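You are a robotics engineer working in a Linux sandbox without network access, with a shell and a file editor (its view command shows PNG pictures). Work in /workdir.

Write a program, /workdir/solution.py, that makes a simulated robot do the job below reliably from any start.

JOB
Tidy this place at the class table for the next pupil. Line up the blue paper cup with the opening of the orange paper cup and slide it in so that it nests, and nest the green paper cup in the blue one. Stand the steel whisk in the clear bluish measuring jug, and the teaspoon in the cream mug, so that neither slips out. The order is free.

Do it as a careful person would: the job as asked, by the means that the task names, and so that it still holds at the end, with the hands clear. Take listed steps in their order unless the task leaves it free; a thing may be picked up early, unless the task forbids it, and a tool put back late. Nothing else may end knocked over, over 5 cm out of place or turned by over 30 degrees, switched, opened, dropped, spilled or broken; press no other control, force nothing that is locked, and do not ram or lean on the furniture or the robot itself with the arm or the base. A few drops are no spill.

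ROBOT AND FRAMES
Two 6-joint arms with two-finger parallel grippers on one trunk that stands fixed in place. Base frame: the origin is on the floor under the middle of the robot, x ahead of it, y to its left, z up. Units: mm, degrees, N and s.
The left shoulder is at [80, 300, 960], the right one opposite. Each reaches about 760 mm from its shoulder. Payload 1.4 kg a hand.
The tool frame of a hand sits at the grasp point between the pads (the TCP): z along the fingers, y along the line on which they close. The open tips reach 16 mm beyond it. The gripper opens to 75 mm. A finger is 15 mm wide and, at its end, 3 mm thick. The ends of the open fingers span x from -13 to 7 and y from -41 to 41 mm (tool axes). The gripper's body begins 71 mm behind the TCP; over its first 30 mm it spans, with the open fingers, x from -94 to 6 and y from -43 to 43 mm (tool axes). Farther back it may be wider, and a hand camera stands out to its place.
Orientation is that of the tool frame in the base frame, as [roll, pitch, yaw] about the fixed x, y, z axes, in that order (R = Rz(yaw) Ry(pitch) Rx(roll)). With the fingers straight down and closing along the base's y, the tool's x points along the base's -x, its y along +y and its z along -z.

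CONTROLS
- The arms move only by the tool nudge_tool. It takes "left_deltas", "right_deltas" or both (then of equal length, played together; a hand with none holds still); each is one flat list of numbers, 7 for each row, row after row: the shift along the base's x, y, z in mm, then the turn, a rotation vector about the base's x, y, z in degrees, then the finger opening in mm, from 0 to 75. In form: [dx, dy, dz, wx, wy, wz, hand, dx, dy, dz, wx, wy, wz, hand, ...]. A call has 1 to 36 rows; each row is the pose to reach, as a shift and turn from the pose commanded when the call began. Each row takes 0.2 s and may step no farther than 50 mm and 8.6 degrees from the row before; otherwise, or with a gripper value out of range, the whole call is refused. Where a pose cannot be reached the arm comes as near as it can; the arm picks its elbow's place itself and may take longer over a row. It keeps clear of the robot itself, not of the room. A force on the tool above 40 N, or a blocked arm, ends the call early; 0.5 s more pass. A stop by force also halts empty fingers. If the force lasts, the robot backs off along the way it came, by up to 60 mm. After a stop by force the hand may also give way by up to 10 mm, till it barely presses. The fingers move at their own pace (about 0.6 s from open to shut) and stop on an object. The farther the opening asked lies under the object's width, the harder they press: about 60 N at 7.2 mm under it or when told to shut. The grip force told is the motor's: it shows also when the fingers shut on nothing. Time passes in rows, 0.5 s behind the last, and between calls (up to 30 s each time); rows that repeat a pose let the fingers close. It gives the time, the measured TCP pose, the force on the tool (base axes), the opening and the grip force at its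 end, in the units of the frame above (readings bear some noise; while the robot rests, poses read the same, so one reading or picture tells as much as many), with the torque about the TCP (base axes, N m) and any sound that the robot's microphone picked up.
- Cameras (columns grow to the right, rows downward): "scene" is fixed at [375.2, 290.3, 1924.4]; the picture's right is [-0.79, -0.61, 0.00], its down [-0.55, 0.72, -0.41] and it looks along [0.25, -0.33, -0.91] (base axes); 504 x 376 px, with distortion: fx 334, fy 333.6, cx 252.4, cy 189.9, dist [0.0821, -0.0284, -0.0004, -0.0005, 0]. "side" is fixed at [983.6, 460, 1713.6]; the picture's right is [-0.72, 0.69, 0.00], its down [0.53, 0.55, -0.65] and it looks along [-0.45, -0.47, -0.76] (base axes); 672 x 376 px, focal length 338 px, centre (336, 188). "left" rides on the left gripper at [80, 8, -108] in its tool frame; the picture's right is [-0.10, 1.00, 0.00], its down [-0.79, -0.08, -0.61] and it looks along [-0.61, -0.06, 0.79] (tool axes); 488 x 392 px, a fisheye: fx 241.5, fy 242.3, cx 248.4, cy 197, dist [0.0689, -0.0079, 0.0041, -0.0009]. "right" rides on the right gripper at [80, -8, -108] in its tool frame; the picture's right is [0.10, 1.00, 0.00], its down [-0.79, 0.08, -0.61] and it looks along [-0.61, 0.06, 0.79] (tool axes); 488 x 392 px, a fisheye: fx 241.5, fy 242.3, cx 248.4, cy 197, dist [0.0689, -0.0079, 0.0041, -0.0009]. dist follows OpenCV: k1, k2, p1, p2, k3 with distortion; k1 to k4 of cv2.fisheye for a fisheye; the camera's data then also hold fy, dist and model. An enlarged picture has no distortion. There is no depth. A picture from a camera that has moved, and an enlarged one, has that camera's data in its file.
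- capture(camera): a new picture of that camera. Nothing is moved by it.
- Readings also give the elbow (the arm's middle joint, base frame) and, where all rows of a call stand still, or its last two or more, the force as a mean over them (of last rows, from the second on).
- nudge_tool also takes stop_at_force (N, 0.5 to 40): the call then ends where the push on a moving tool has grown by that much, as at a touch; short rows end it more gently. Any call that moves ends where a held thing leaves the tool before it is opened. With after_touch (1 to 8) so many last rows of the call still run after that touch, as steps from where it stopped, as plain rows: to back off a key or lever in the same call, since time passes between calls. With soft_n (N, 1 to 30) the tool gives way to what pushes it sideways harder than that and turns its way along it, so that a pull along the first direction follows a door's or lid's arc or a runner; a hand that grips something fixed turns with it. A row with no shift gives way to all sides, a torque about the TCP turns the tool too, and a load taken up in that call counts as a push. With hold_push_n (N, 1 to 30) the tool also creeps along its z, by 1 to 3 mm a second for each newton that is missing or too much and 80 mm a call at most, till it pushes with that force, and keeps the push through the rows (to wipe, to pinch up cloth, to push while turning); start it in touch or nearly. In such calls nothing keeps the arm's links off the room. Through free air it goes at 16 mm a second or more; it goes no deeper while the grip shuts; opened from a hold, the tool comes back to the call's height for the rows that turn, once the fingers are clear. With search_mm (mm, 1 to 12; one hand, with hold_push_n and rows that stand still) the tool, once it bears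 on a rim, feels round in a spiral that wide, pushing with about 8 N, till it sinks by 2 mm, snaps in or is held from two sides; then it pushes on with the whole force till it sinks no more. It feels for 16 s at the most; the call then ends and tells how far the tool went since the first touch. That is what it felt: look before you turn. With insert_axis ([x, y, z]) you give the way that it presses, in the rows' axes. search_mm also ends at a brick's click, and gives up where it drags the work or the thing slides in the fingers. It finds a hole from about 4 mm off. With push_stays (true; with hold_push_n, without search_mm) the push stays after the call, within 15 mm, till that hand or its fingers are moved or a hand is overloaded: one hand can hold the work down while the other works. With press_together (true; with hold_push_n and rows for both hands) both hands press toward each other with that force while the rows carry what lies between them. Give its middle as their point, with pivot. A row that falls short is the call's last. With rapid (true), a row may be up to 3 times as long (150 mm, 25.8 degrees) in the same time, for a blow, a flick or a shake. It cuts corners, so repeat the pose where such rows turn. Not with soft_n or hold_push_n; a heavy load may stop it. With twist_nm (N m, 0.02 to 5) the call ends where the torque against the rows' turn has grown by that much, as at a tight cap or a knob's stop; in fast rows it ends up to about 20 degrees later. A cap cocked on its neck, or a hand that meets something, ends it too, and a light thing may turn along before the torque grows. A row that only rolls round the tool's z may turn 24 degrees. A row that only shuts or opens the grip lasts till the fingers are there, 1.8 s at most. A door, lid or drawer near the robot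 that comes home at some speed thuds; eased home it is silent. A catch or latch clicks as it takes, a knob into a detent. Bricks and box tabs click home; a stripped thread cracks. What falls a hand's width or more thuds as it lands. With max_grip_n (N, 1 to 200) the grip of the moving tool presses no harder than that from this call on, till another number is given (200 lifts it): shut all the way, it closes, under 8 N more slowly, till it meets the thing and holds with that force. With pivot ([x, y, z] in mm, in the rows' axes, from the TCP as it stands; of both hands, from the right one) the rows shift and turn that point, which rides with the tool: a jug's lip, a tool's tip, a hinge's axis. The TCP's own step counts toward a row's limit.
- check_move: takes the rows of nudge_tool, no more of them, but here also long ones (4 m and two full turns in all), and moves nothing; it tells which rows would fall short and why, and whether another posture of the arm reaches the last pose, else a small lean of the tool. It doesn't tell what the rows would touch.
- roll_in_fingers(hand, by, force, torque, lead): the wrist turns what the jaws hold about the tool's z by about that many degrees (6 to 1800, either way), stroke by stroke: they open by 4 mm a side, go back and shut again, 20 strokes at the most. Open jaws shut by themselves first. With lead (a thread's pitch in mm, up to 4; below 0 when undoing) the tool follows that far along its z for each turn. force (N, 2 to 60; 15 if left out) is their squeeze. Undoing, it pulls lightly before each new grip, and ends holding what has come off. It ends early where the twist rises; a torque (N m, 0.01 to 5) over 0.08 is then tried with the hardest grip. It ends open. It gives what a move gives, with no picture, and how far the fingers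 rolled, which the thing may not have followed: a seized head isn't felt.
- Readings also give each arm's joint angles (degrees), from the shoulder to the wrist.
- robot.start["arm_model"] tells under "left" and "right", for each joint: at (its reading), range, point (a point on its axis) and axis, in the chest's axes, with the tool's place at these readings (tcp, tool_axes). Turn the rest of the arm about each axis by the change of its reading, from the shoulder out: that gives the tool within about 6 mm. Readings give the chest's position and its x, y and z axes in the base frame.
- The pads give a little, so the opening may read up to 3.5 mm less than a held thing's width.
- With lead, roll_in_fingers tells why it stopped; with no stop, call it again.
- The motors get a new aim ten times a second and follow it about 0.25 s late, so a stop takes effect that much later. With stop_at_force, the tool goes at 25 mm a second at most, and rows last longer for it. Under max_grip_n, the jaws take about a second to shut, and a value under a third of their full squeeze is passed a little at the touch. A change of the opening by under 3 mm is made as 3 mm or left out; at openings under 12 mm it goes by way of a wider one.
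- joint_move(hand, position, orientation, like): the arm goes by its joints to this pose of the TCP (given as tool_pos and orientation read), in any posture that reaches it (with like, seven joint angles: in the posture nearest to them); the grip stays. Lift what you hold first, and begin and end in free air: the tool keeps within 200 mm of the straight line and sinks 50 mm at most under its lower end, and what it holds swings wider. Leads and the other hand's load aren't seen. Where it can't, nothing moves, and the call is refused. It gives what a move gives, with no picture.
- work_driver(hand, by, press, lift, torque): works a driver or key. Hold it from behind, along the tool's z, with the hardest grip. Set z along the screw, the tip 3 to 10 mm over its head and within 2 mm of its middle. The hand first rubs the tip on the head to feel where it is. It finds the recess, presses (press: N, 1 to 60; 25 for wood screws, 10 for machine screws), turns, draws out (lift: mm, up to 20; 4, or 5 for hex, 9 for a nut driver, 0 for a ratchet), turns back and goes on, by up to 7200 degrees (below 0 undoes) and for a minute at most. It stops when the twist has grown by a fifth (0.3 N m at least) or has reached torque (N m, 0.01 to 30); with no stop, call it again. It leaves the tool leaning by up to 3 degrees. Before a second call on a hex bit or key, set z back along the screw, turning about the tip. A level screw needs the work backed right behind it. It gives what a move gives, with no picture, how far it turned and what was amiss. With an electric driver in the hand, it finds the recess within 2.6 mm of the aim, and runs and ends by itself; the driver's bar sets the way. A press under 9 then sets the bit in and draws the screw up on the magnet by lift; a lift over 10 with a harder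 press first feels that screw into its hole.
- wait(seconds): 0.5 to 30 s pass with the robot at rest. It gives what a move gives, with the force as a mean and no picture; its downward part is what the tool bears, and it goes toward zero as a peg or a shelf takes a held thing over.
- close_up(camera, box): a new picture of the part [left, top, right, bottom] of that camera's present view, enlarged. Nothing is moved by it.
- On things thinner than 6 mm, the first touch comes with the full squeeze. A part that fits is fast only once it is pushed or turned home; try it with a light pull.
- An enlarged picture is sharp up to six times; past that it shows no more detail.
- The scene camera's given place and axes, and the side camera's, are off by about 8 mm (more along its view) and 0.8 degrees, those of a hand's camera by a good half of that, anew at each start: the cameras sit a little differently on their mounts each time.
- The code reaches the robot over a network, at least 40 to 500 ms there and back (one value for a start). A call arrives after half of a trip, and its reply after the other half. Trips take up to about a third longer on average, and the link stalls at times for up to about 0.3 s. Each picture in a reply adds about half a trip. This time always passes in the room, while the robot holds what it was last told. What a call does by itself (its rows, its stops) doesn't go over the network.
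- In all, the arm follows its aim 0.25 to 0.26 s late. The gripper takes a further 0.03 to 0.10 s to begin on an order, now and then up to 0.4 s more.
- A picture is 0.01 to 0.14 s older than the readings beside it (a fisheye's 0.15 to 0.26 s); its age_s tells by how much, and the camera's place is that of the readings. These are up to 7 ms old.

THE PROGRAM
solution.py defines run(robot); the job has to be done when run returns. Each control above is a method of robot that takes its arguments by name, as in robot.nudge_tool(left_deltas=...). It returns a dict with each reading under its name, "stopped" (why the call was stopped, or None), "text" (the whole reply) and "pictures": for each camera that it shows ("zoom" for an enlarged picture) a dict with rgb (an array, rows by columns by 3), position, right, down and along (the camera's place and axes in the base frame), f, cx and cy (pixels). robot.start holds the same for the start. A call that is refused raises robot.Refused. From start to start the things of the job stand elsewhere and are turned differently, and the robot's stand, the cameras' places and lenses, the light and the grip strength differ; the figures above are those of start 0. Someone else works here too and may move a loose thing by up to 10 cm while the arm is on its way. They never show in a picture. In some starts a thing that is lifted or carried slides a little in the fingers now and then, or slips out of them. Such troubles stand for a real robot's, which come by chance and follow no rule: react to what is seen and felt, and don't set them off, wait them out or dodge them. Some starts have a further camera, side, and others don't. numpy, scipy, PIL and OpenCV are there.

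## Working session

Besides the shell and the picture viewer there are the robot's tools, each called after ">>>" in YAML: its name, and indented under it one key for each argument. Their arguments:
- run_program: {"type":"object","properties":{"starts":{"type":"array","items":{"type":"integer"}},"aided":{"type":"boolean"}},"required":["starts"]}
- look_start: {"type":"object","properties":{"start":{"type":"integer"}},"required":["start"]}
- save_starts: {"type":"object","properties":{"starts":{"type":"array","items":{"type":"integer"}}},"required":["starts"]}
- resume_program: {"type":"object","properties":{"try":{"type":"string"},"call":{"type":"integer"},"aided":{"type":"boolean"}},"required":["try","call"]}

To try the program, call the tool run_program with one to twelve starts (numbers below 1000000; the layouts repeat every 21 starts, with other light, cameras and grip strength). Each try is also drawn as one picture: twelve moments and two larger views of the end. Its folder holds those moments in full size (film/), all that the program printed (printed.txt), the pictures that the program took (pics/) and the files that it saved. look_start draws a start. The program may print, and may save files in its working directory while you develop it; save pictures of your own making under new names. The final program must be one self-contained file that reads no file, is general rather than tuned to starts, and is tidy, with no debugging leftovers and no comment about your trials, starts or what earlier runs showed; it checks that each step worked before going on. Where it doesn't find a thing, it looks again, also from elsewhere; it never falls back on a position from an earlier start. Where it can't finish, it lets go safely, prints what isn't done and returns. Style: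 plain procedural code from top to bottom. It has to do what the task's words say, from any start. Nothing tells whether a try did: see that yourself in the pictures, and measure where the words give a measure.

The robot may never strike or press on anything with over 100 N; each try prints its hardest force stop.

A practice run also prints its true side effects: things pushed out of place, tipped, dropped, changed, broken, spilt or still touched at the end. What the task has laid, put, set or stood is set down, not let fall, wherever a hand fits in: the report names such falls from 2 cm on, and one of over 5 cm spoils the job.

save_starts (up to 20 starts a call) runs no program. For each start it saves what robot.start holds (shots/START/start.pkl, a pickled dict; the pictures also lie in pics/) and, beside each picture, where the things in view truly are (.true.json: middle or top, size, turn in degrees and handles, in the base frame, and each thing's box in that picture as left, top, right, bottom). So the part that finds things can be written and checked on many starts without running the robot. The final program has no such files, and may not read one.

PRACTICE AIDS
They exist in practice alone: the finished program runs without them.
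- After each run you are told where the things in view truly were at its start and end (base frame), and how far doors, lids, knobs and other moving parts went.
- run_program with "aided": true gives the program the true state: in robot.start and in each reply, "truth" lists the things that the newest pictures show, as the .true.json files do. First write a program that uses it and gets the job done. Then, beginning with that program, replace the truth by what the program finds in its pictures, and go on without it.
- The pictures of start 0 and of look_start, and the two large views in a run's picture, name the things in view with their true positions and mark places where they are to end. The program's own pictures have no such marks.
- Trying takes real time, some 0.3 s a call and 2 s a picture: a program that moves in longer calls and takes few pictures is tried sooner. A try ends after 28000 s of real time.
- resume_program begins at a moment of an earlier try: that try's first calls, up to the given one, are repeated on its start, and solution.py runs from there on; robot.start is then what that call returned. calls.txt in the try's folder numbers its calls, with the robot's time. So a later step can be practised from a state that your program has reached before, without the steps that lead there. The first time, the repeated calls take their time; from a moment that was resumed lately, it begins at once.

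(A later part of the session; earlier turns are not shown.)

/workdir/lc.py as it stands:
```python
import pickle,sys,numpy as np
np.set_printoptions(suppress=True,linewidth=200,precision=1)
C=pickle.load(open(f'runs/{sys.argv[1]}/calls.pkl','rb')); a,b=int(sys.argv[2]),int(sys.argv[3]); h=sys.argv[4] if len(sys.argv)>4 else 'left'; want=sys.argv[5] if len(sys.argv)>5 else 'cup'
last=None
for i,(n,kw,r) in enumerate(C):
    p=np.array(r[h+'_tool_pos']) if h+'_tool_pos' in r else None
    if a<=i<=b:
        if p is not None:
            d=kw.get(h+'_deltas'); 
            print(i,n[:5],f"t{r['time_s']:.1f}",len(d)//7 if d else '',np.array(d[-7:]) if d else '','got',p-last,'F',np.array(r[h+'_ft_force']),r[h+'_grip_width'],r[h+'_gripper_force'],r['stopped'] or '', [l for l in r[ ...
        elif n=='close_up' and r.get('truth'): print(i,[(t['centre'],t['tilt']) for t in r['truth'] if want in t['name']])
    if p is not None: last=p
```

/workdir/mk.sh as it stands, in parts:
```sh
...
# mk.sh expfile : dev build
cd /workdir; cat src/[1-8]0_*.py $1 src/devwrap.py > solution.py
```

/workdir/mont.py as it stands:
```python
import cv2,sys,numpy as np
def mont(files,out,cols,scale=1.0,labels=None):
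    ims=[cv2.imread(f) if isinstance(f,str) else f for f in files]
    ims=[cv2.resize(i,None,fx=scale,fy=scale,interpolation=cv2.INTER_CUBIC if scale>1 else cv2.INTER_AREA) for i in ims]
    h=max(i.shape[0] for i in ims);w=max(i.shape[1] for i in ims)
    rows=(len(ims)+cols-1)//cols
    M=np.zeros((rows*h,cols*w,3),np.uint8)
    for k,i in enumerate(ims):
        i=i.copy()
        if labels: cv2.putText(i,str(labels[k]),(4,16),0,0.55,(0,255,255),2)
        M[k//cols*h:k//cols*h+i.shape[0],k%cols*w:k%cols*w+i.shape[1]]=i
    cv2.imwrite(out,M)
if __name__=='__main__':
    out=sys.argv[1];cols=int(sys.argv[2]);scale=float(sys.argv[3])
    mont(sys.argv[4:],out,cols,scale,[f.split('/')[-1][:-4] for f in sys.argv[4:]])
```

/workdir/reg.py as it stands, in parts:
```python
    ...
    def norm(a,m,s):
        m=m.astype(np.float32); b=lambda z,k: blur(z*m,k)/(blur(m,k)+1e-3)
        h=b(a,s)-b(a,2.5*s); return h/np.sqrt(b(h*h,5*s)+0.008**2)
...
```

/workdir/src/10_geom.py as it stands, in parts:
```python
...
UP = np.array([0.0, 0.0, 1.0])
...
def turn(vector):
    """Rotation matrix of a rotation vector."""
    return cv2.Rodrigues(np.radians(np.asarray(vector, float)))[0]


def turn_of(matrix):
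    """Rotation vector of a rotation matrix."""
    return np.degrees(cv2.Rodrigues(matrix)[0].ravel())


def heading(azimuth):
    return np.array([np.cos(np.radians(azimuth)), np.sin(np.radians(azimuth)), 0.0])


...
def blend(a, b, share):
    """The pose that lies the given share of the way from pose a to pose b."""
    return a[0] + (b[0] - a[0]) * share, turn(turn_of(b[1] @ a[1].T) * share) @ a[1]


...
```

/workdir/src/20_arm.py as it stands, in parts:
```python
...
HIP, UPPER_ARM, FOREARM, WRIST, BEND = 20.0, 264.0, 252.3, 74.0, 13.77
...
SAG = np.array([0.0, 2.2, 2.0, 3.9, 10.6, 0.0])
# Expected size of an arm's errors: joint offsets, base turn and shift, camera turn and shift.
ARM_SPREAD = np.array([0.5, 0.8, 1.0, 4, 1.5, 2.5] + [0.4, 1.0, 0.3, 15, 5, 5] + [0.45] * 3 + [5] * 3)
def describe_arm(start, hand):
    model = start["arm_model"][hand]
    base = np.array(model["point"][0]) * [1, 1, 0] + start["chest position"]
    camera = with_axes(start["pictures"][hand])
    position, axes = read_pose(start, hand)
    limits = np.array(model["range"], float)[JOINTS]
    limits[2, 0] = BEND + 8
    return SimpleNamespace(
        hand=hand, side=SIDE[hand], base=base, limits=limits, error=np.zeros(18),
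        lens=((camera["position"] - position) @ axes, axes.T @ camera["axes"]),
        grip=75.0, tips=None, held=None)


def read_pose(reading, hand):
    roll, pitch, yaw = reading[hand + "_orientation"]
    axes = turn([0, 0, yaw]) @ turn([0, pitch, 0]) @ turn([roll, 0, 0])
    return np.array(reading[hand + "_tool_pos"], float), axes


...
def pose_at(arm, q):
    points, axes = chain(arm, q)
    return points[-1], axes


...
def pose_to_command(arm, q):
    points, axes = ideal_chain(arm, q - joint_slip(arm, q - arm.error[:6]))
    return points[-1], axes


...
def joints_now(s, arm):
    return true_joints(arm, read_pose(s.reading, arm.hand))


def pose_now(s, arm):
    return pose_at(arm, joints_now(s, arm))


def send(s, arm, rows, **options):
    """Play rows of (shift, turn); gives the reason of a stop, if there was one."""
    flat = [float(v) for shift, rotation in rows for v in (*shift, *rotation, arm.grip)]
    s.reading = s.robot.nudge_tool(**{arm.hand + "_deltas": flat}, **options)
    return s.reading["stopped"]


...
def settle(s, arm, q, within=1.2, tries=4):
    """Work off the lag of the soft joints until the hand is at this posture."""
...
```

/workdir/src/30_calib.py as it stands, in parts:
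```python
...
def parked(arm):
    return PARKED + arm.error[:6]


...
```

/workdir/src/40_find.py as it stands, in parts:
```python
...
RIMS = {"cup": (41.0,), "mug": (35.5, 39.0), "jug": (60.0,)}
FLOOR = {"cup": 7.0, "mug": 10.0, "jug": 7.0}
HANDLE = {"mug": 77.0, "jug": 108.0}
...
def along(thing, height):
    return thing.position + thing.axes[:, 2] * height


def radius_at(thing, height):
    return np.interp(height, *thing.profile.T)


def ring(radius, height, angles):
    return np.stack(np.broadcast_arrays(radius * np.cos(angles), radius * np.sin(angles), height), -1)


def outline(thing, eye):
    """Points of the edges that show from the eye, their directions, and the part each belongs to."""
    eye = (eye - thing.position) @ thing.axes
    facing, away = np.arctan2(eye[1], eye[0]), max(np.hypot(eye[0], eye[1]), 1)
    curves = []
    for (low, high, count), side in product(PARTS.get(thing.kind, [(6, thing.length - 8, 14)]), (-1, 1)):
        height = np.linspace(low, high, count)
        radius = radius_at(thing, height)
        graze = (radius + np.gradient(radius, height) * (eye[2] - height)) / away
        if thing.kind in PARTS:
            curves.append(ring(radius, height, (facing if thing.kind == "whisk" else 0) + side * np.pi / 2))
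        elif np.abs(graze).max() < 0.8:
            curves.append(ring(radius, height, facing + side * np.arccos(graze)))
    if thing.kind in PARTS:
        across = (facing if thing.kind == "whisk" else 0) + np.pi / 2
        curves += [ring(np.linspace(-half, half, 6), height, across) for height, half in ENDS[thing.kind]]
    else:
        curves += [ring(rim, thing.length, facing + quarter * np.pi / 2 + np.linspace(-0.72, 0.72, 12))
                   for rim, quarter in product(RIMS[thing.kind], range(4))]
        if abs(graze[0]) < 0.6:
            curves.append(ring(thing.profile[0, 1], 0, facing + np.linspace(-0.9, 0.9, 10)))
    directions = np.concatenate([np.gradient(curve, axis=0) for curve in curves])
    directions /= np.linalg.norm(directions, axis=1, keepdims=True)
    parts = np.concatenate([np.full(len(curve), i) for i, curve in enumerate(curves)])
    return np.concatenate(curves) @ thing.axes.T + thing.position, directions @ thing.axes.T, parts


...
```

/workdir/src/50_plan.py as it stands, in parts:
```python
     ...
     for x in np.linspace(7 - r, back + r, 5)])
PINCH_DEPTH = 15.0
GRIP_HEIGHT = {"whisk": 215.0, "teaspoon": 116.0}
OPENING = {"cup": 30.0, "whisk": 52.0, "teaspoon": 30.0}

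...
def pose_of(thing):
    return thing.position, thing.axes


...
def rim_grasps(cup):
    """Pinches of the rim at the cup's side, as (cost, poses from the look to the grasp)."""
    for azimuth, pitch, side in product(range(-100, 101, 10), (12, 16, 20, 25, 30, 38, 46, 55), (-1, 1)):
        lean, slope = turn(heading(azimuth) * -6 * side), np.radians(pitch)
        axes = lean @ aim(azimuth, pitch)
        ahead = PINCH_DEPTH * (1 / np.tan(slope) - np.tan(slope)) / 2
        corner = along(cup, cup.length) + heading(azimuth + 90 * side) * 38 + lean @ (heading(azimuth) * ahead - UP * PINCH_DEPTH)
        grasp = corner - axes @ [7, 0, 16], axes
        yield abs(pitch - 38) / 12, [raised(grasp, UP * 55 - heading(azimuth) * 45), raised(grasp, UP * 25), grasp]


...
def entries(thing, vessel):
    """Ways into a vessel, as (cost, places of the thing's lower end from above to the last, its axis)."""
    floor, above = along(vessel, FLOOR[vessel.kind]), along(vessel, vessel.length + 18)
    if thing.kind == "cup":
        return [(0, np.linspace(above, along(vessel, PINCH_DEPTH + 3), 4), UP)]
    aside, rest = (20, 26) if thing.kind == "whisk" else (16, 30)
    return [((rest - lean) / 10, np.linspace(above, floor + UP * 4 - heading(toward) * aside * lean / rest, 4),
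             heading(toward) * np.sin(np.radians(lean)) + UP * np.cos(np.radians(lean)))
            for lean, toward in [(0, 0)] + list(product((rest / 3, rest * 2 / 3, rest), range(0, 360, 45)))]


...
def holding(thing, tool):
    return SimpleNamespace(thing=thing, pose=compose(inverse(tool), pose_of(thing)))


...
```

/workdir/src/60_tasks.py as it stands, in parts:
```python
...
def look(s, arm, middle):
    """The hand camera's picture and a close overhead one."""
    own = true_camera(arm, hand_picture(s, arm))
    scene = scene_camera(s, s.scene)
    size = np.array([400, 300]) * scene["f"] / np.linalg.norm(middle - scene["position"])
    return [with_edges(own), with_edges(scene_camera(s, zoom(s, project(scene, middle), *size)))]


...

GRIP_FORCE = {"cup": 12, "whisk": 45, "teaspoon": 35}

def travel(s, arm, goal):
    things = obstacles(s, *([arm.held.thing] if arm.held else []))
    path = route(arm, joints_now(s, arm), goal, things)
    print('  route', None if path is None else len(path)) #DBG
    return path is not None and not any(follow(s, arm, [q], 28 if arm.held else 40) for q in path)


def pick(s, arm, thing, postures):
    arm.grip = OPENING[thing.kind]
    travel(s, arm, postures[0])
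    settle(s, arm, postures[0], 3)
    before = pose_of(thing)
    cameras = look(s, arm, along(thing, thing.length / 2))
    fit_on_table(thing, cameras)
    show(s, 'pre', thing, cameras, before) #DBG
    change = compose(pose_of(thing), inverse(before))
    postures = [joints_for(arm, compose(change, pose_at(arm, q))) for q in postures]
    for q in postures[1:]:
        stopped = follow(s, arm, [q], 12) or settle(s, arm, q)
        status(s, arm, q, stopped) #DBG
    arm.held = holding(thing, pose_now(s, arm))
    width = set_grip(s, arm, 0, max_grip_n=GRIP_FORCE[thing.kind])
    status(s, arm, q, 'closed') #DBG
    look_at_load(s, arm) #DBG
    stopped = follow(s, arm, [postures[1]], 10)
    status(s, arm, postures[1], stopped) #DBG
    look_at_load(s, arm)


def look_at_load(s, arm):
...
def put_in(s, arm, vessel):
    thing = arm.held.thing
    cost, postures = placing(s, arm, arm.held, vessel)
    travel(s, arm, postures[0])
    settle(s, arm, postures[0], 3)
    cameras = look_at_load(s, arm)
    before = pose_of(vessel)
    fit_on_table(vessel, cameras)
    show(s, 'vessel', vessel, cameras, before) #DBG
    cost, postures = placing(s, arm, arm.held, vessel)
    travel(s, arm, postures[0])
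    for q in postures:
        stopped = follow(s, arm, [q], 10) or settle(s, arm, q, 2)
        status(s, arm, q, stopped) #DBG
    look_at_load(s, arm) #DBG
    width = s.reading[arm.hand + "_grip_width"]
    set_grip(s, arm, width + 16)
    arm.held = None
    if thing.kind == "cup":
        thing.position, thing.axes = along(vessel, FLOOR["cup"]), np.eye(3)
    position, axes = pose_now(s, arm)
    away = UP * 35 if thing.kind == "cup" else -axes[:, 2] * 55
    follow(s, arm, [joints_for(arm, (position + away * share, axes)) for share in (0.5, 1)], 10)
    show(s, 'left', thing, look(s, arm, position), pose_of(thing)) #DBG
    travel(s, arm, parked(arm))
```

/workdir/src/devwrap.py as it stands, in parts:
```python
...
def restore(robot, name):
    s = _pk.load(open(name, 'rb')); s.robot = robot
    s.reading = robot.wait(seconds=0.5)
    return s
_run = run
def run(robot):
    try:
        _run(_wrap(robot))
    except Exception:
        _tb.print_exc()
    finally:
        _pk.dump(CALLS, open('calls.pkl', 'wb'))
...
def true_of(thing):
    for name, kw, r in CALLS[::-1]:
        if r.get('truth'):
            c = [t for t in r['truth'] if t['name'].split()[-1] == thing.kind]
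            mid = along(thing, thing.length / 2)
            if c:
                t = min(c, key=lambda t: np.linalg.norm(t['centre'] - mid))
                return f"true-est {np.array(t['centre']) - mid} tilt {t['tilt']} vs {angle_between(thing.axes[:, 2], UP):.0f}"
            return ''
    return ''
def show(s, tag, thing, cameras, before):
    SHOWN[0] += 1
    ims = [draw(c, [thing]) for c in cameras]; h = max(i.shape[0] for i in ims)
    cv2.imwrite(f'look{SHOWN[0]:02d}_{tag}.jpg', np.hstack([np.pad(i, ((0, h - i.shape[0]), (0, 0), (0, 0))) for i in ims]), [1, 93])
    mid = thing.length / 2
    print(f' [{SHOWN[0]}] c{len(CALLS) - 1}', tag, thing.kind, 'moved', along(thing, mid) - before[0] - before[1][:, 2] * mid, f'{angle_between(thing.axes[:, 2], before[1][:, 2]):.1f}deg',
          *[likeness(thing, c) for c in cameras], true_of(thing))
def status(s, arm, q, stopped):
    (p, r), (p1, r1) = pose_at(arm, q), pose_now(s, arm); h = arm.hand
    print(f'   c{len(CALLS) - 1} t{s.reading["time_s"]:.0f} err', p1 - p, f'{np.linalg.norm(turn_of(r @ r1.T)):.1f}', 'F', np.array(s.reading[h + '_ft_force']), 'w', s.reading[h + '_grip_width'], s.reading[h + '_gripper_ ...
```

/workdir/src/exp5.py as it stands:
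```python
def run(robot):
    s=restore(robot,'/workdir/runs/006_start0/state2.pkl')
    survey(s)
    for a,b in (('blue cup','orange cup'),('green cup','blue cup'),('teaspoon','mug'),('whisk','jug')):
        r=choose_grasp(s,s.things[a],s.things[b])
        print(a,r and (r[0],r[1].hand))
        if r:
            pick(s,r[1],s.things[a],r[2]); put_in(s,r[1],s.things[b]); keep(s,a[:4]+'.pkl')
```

```bash
cd /workdir && python3 - <<'EOF'
p='src/20_arm.py'; t=open(p).read()
a=t.index('def send(')
t=t[:a]+'''def send(s, arm, poses, **options):
    """Command these poses, one a row; gives the reason of a stop, if there was one."""
    for first in range(0, len(poses), 18):
        rows, (position, axes) = poses[first:first + 18], arm.command
        flat = [float(v) for p, r in rows for v in (*(p - position), *turn_of(r @ axes.T), arm.grip)]
        s.reading = s.robot.nudge_tool(**{arm.hand + "_deltas": flat}, **options)
        if s.reading["stopped"]:
            arm.command = read_pose(s.reading, arm.hand)
            return s.reading["stopped"]
        arm.command = rows[-1]
    return None


def follow(s, arm, postures, pace=40.0, urge=1.0):
    """Go through these postures by the joints, at about pace mm a row, leading each joint by its friction."""
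    fine = []
    for a, b in zip([joints_now(s, arm)] + postures, postures):
        lead = urge * FRICTION * np.tanh((b - a) / 0.25)
        lead[2] = max(lead[2], BEND + 4 - b[2] + arm.error[2])
        fine += [pose_to_command(arm, q + lead) for q in np.linspace(a, b, 2 + int(np.abs(b - a).max() / 0.4))[1:]]
    fine = [blend(arm.command, fine[0], share) for share in np.linspace(0, 1, 12)] + fine
    poses = [arm.command]
    for last, pose in zip(fine, fine[1:]):
        if (np.linalg.norm(pose[0] - poses[-1][0]) > pace
                or np.linalg.norm(turn_of(pose[1] @ poses[-1][1].T)) > min(pace / 4, 8)):
            poses.append(last)
        if np.linalg.norm(pose[0] - poses[-1][0]) > 48 or np.linalg.norm(turn_of(pose[1] @ poses[-1][1].T)) > 8.4:
            poses.append(blend(last, pose, 0.5))
    return send(s, arm, poses[1:] + [fine[-1]] * 2)


def miss(s, arm, q):
    """How far the hand is from where this posture would have it."""
    return np.linalg.norm(pose_at(arm, q)[0] - pose_now(s, arm)[0])


def reach(s, arm, q, pace, within):
    """Go to a posture, and urge the joints on where they have stuck short of it."""
    stopped = follow(s, arm, [q], pace)
    for urge in (1.2, 1.5):
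        if not stopped and miss(s, arm, q) > within:
            stopped = follow(s, arm, [q], pace, urge)
    return stopped


def set_grip(s, arm, opening, **options):
    arm.grip = float(opening)
    send(s, arm, [arm.command] * 3, **options)
    return s.reading[arm.hand + "_grip_width"]


def relax(s, arm):
    """Command the hand to where it is, so that it doesn't spring when it lets go."""
    here = read_pose(s.reading, arm.hand)
    send(s, arm, [blend(arm.command, here, share) for share in (0.25, 0.5, 0.75, 1)])
'''
t=t.replace('''# Expected size of an arm's errors''','''# How far each joint trails its command through friction, in degrees.
FRICTION = np.array([0.22, 0.72, 0.48, 0.48, 0.37, 0.3])
# Expected size of an arm's errors''')
t=t.replace("grip=75.0, tips=None, held=None)","command=(position, axes), grip=75.0, tips=None, held=None)")
open(p,'w').write(t)

p='src/40_find.py'; t=open(p).read()
a=t.index('''    else:
        curves += [ring(rim'''); b=t.index('    directions = np.concatenate')
t=t[:a]+'''    else:
        curves += [ring(rim, thing.length, facing + quarter * np.pi / 2 + np.linspace(-0.72, 0.72, 12))
                   for rim, quarter in product(RIMS[thing.kind], range(4) if eye[2] > thing.length + 15 else [0])]
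        if abs(graze[0]) < 0.6:
            curves += [ring(radius_at(thing, height), height, facing + np.linspace(-1.1, 1.1, 12))
                       for height in BANDS[thing.kind]]
'''+t[b:]
t=t.replace('FLOOR = {"cup": 7.0,','BANDS = {"cup": (0, 13, 81.5), "mug": (0,), "jug": (0,)}\nFLOOR = {"cup": 33.0,')
open(p,'w').write(t)

p='src/50_plan.py'; t=open(p).read()
t=t.replace('PINCH_DEPTH = 15.0\n','').replace('"cup": 30.0','"cup": 40.0')
t=t.replace('''        ahead = PINCH_DEPTH * (1 / np.tan(slope) - np.tan(slope)) / 2
''','''        depth = max(21 * np.sin(2 * slope), 13)
        ahead = depth / np.tan(2 * slope)
''').replace('* 38 + lean @ (heading(azimuth) * ahead - UP * PINCH_DEPTH)','* 36 + lean @ (heading(azimuth) * ahead - UP * depth)')
t=t.replace('np.linspace(above, along(vessel, PINCH_DEPTH + 3), 4)','np.linspace(above, floor, 4)')
open(p,'w').write(t)

p='src/60_tasks.py'; t=open(p).read()
t=t.replace("    settle(s, arm, postures[0], 3)\n","")
t=t.replace("stopped = follow(s, arm, [q], 12) or settle(s, arm, q)","stopped = reach(s, arm, q, 12, 3)")
t=t.replace('''    arm.held = holding(thing, pose_now(s, arm))
    width = set_grip(s, arm, 0, max_grip_n=GRIP_FORCE[thing.kind])
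''','''    width = set_grip(s, arm, 0, max_grip_n=GRIP_FORCE[thing.kind])
    arm.held = holding(thing, pose_now(s, arm))
''').replace("    look_at_load(s, arm) #DBG\n    stopped = follow","    stopped = follow")
t=t.replace('''    for q in postures:
        stopped = follow(s, arm, [q], 10) or settle(s, arm, q, 2)
        status(s, arm, q, stopped) #DBG
''','''    stopped = reach(s, arm, postures[0], 10, 4)
    status(s, arm, postures[0], stopped) #DBG
    stopped = follow(s, arm, postures[1:], 10)
    status(s, arm, postures[-1], stopped) #DBG
    relax(s, arm)
''').replace('''    set_grip(s, arm, width + 16)
''','''    set_grip(s, arm, width + 20)
    status(s, arm, postures[-1], 'open') #DBG
''').replace('"cup": 12','"cup": 15')
t=t.replace('''    travel(s, arm, parked(arm))
''','''    travel(s, arm, parked(arm))
    show(s, 'end', thing, look(s, arm, position), pose_of(thing)) #DBG
''')
open(p,'w').write(t)
p='src/devwrap.py'; t=open(p).read()
t=t.replace('''    s.reading = robot.wait(seconds=0.5)
''','''    s.reading = robot.wait(seconds=0.5)
    for h, arm in s.arms.items():
        if not hasattr(arm, 'command'):
            C = _pk.load(open(name.rsplit('/', 1)[0] + '/calls.pkl', 'rb')); cmd = read_pose(C[0][2], h)
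            for n, kw, r in C:
                d = kw.get(h + '_deltas')
                if d: cmd = (cmd[0] + d[-7:-4], turn(d[-4:-1]) @ cmd[1])
            arm.command = cmd
''')
t=t.replace('''f"true-est {np.array(t['centre']) - mid} tilt''','''f"true-est {np.array(t['centre']) - mid} z{t['centre'][2]:.0f} tilt''')
open(p,'w').write(t)
EOF
./mk.sh src/exp5.py; export OMP_NUM_THREADS=1; python3 tplan.py 0 10 > /tmp/a.txt 2>&1 & python3 tplan.py 10 20 > /tmp/b.txt 2>&1; wait; cat /tmp/a.txt /tmp/b.txt | cut -d'|' -f1,2
```

```text
0 blue  l 0.7(0.0) p30>30 L0 | green l 0.7(0.0) p30>30 L0 
1 blue  l 1.2(0.1) p25>25 L0 | green l 1.2(0.1) p25>25 L0 
2 blue  l 1.5(0.0) p20>20 L0 | green l 1.5(0.0) p20>20 L0 
3 blue  l 0.3(0.3) p38>38 L0 | green l 1.6(0.1) p20>20 L0 
4 blue  r 0.7(0.1) p30>30 L0 | green l 1.9(0.1) p16>16 L0 
5 blue  l 0.0(0.0) p38>38 L0 | green l 0.0(0.0) p38>38 L0 
6 blue  l 0.7(0.0) p30>30 L0 | green l 0.8(0.1) p30>30 L0 
7 blue  l 0.7(0.0) p30>30 L0 | green l 0.8(0.1) p30>30 L0 
8 blue  l 0.7(0.0) p30>30 L0 | green l 0.8(0.1) p30>30 L0 
9 blue  l 0.0(0.0) p38>38 L0 | green l 0.7(0.0) p30>30 L0 
10 blue  l 0.0(0.0) p38>38 L0 | green l 0.0(0.0) p38>38 L0 
11 blue  l 0.7(0.0) p30>30 L0 | green l 0.7(0.0) p30>30 L0 
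12 blue  l 0.0(0.0) p38>38 L0 | green l 0.0(0.0) p38>38 L0 
13 blue  l 1.2(0.1) p25>25 L0 | green l 1.2(0.1) p25>25 L0 
14 blue  l 0.7(0.0) p30>30 L0 | green l 0.7(0.0) p30>30 L0 
15 blue  l 1.9(0.0) p16>16 L0 | green l 1.9(0.0) p16>16 L0 
16 blue  l 0.0(0.0) p38>38 L0 | green l 0.0(0.0) p38>38 L0 
17 blue  l 0.7(0.0) p30>30 L0 | green l 0.7(0.0) p30>30 L0 
18 blue  l 0.0(0.0) p38>38 L0 | green l 1.1(0.0) p25>25 L0 
19 blue  l 0.0(0.0) p38>38 L0 | green l 1.1(0.0) p25>25 L0 
```

>>> resume_program:
  try: "006_start0"
  call: 49
  aided: true

```text
start 0: the program ran to its end; ended at 192 s after 56 calls; force stops 0; side effects: cup c is still touched; picture: runs/009_start0/film.png
truly, at the start (base frame, mm): paper cup middle [519.0, 199.0, 902.0], turned -97.0 degrees; paper cup middle [650.0, 98.0, 902.0], turned 20.0 degrees; paper cup middle [732.0, 290.0, 902.0], turned -148.0 degrees; whisk middle [435.0, -214.0, 877.0], turned 48.0 degrees; measuring jug middle [692.0, -283.0, 924.0], turned 127.0 degrees; teaspoon middle [417.0, 49.0, 857.0], turned -71.0 degrees; mug middle [738.0, -74.0, 899.0], turned 31.0 degrees; lidded tub middle [660.0, 540.0, 884.0], turned -164.0 degrees; lidded tub lid middle [660.0, 540.0, 916.0], turned -164.0 degrees; baking mat middle [650.0, 553.0, 851.0], its own corners [[400.0, 898.0, 851.0], [400.0, 208.0, 851.0], [900.0, 208.0, 851.0], [900.0, 898.0, 851.0]], 100% lying open; baking mat middle [655.0, -155.0, 851.0], its own corners [[405.0, 185.0, 851.0], [405.0, -495.0, 851.0], [905.0, -495.0, 851.0], [905.0, 185.0, 851.0]], 100% lying open; sealed glove box middle [470.0, -330.0, 512.0], turned -85.0 degrees
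truly, at the end (base frame, mm): paper cup middle [655.0, 94.0, 937.0], turned -58.0 degrees; paper cup middle [658.0, 91.0, 903.0], turned 14.0 degrees; paper cup middle [652.0, 97.0, 1056.0], turned -148.0 degrees; whisk middle [435.0, -214.0, 877.0], turned 48.0 degrees; measuring jug middle [692.0, -283.0, 924.0], turned 127.0 degrees; teaspoon middle [417.0, 49.0, 857.0], turned -71.0 degrees; mug middle [738.0, -74.0, 899.0], turned 31.0 degrees; baking mat middle [655.0, -155.0, 851.0], its own corners [[405.0, 185.0, 851.0], [405.0, -495.0, 851.0], [905.0, -495.0, 851.0], [905.0, 185.0, 851.0]], 100% lying open
-4.5  0.5] 4.7deg [1.1 1.1 1.2 1.5 0.2 0.7] [0.2 1.5 1.4 1.1] true-est [-0.3 -0.7 -0.3] z928 tilt 5 vs 5
  route 2
 [3] c18 held cup moved [0.3 0.1 0.2] 1.7deg [1.2 1.2 1.4 1.5 0.1 1.1] [1.  0.3 0.1 0.4 1.  1.4 1.5 1.2 0.9] true-est [-2.3 -1.2  0.3] z1014 tilt 1 vs 2
 [4] c18 vessel cup moved [ 0.8 -0.8  0. ] 0.0deg [ 1.2 -0.   1.2] [1.5 0.7 0.6 1.2 1.3 1.1 1.3] true-est [-2.4  0.3  0.5] z902 tilt 0 vs 0
  route 1
   c21 t142 err [-1.   0.8  2.5] 0.1 F [-6.2  2.4 -2.4] w 7.2 17.0 
   c22 t145 err [-1.3  0.7  2.6] 0.2 F [-3.1  0.5 -0.9] w 7.2 16.3 
 [5] c26 held cup moved [ 6.8 -2.1 -0.2] 6.6deg [1.1 1.  0.6 0.3 0.3 1.2] [0.6 0.3 1.1 1.5] true-est [-2.9 -1.7  0.9] z938 tilt 6 vs 7
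   c27 t150 err [-1.5  0.6  2.7] 0.2 F [ 2.4 -1.4  0.7] w 27.0 0.0 open
 [6] c31 left cup moved [0. 0. 0.] 0.0deg [0.9 0.7 0.4 0.7 0.  0.7 0.4] [0.8 0.  0.5 1.5 0.2 0.8 1. ] true-est [ 2.6 -3.7  2.5] z937 tilt 6 vs 0
  route 1
 [7] c36 end cup moved [0. 0. 0.] 0.0deg [] [1.2 1.5 0.7 1.5 0.3 1.  1.4] true-est [ 2.6 -3.7  2.5] z937 tilt 6 vs 0
kept blue.pkl after call 36
green cup (np.float64(0.9565737215557554), 'left')
  route 1
 [8] c40 pre cup moved [ 0.  -0.7  0. ] 0.0deg [1.3 0.9 1.1 1.  1.5 1.  1. ] [0.6 0.1 0.2 1.4 1.5 0.4 0.3 0.3 0.1] true-est [-1.8  0.4  0.5] z902 tilt 0 vs 0
   c42 t172 err [-0.1  1.9 -1.8] 0.3 F [-15.8   0.5  -3.1] w 40.2 0.0 
   c45 t176 err [ 0.4 -0.  -0.4] 0.1 F [ 1.5  1.  -0.4] w 40.2 0.1 
   c46 t179 err [ 0.9 -0.8  5. ] 0.4 F [3.9 0.1 1.3] w 4.8 18.3 closed
   c47 t180 err [-1.3  0.7 -7.7] 0.7 F [-4.5  0.  -1.1] w 4.8 18.9 
 [9] c50 held cup moved [ 7.8 -2.7 -0.7] 1.4deg [1.3 1.  0.7 1.5 0.3 1.3] [0.5 0.7 0.4 1.  1.5 0.4 0.4 0.3 0.5] true-est [-2.4  0.6  1.3] z914 tilt 0 vs 1
  route 3
 [10] c56 held cup moved [ 1.4 -1.5 -1.4] 0.3deg [1.  1.2 0.9 1.4 0.1 1.4] [0.9 0.5 0.3 0.4 1.2 1.5 1.2 0.8 0.7] true-est [-2.4 -0.7  1.2] z1056 tilt 0 vs 0
 [11] c56 vessel cup moved [ 2.5 -1.7  0. ] 0.0deg [1.2 0.7] [1.2 0.8 1.5 0.2 0.4 1.2 1.1 1.1 1.1] true-est [ 0.1 -2.   2.5] z937 tilt 6 vs 0
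Traceback (most recent call last):
  File "solution.py", line 1182, in run
    _run(_wrap(robot))
    ~~~~^^^^^^^^^^^^^^
  File "solution.py", line 1148, in run
    pick(s,r[1],s.things[a],r[2]); put_in(s,r[1],s.things[b]); keep(s,a[:4]+'.pkl')
                                   ~~~~~~^^^^^^^^^^^^^^^^^^^^
  File "solution.py", line 1121, in put_in
    cost, postures = placing(s, arm, arm.held, vessel)
    ^^^^^^^^^^^^^^
TypeError: cannot unpack non-iterable NoneType object
```

```bash
cd /workdir && head -9 runs/009_start0/printed.txt; python3 lc.py 009_start0 20 36;python3 lc.py 009_start0 41 50; cd runs/009_start0; python3 ../../mont.py ../../v/a.png 2 1 look05*.jpg look06*.jpg look07*.jpg look11*.jpg
```

```text
blue cup (np.float64(0.7104446589812589), 'left')
  route 1
 [1] c6 pre cup moved [-0.3 -0.4  0. ] 0.0deg [1.1 1.2 1.2 1.3 1.5 0.6 0.3 1.3] [1.1 1.5 1.5 1. ] true-est [-1.4 -0.5  0.5] z902 tilt 0 vs 0
   c7 t122 err [ 1.   0.  -0.2] 0.2 F [4.7 1.4 0.8] w 39.9 0.0 
   c8 t123 err [ 0.7  0.2 -1.4] 0.3 F [0.  1.9 2.1] w 39.9 0.1 
   c9 t127 err [ 0.7 -0.5 -3. ] 0.2 F [-0.4  0.8  1.4] w 8.7 25.7 closed
   c10 t129 err [-2.1  0.2 -1.6] 0.2 F [ 0.5 -0.6 -1.8] w 7.5 18.4 
 [2] c13 held cup moved [ 2.  -4.5  0.5] 4.7deg [1.1 1.1 1.2 1.5 0.2 0.7] [0.2 1.5 1.4 1.1] true-est [-0.3 -0.7 -0.3] z928 tilt 5 vs 5
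  route 2
20 nudge t141.1 2 [-0.7 -2.1  7.9 -0.5 -1.   0.4  0. ] got [ 0.5 -1.4 -3.9] F [ 5.7 -1.8  1.2] 7.5 18.5  
21 nudge t142.4 3 [-0.2  1.  -5.9  0.4  1.  -0.   0. ] got [-0.8  1.   9. ] F [-6.2  2.4 -2.4] 7.2 17.0  
22 nudge t145.2 10 [  0.8  -1.5 -81.6  -0.2  -0.8  -0.1   0. ] got [  0.5  -1.2 -85.2] F [-3.1  0.5 -0.9] 7.2 16.3  
23 nudge t146.7 4 [-1.   0.8  0.   0.2  0.3 -0.1  0. ] got [-0.2 -0.5  0.1] F [ 0.7 -1.5  0.5] 7.2 15.3  
24 wait t148.0   got [-0.1  0.   0. ] F [0.7 0.3 0.2] 7.2 16.1  
26 [([655.0, 94.0, 938.0], 6), ([658.0, 91.0, 904.0], 5), ([732.0, 290.0, 902.0], 0)]
27 nudge t150.3 3 [ 0.   0.   0.   0.   0.   0.  27.2] got [0.1 0.4 0. ] F [ 2.4 -1.4  0.7] 27.0 0.0  
28 nudge t152.1 5 [-0.1  0.3 30.3  0.2  0.6 -0.1 27.2] got [-0.6  1.  35.3] F [-6.4  2.3 -3. ] 27.0 0.1  
29 wait t153.3   got [0. 0. 0.] F [-7.4  2.4 -2.6] 27.0 0.0  
31 [([655.0, 94.0, 937.0], 6), ([658.0, 91.0, 903.0], 5), ([732.0, 290.0, 902.0], 0)]
32 nudge t158.4 18 [-349.9  489.9  133.    -6.2   13.9   84.8   27.2] got [-346.2  491.5  130.4] F [2.8 2.9 4. ] 27.0 0.1  
33 nudge t160.0 4 [-88.8  -6.3   4.7  -2.    1.3  15.   27.2] got [-89.3  -4.5   1.8] F [0.1 2.4 1.4] 27.0 0.1  
34 wait t161.2   got [ 0.2  0.  -0.1] F [2.2 2.3 2.5] 27.0 0.0  
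36 [([655.0, 94.0, 937.0], 6), ([658.0, 91.0, 903.0], 5), ([732.0, 290.0, 902.0], 0)]
41 nudge t170.6 6 [ 31.  -28.8 -32.9  -0.1   1.1   0.9  40. ] got [ 30.5 -28.3 -34.5] F [-8.7  0.1 -1.8] 40.2 0.0  
42 nudge t171.9 2 [ 0.2  0.5  0.1  0.1 -0.1 -0.2 40. ] got [2.  0.2 2.7] F [-15.8   0.5  -3.1] 40.2 0.0  
43 nudge t173.3 3 [  0.6   0.1 -13.4  -0.   -1.4   0.1  40. ] got [ -0.2  -0.5 -29.4] F [9.  1.4 1.3] 40.2 0.1  
44 nudge t174.5 2 [ 0.7 -0.4  4.5 -0.2 -0.5 -0.3 40. ] got [0.2 1.8 4.2] F [-5.3 -1.1 -2.4] 40.2 0.1  
45 nudge t175.7 2 [-0.2 -1.  -5.4  0.1  0.8  0.2 40. ] got [ 0.8 -3.2  1.7] F [ 1.5  1.  -0.4] 40.2 0.1  
46 nudge t179.2 3 [0. 0. 0. 0. 0. 0. 0.] got [ 0.5 -0.8  5.4] F [3.9 0.1 1.3] 4.8 18.3  
47 nudge t180.5 3 [-1.4  3.1 14.6 -0.1  1.  -0.1  0. ] got [-2.4  1.6 12.2] F [-4.5  0.  -1.1] 4.8 18.9  
48 wait t181.8   got [0.  0.  0.1] F [-4.7 -0.5 -0.4] 4.8 18.3  
50 [([655.0, 94.0, 937.0], 6), ([658.0, 91.0, 903.0], 5), ([736.0, 289.0, 914.0], 0)]
```

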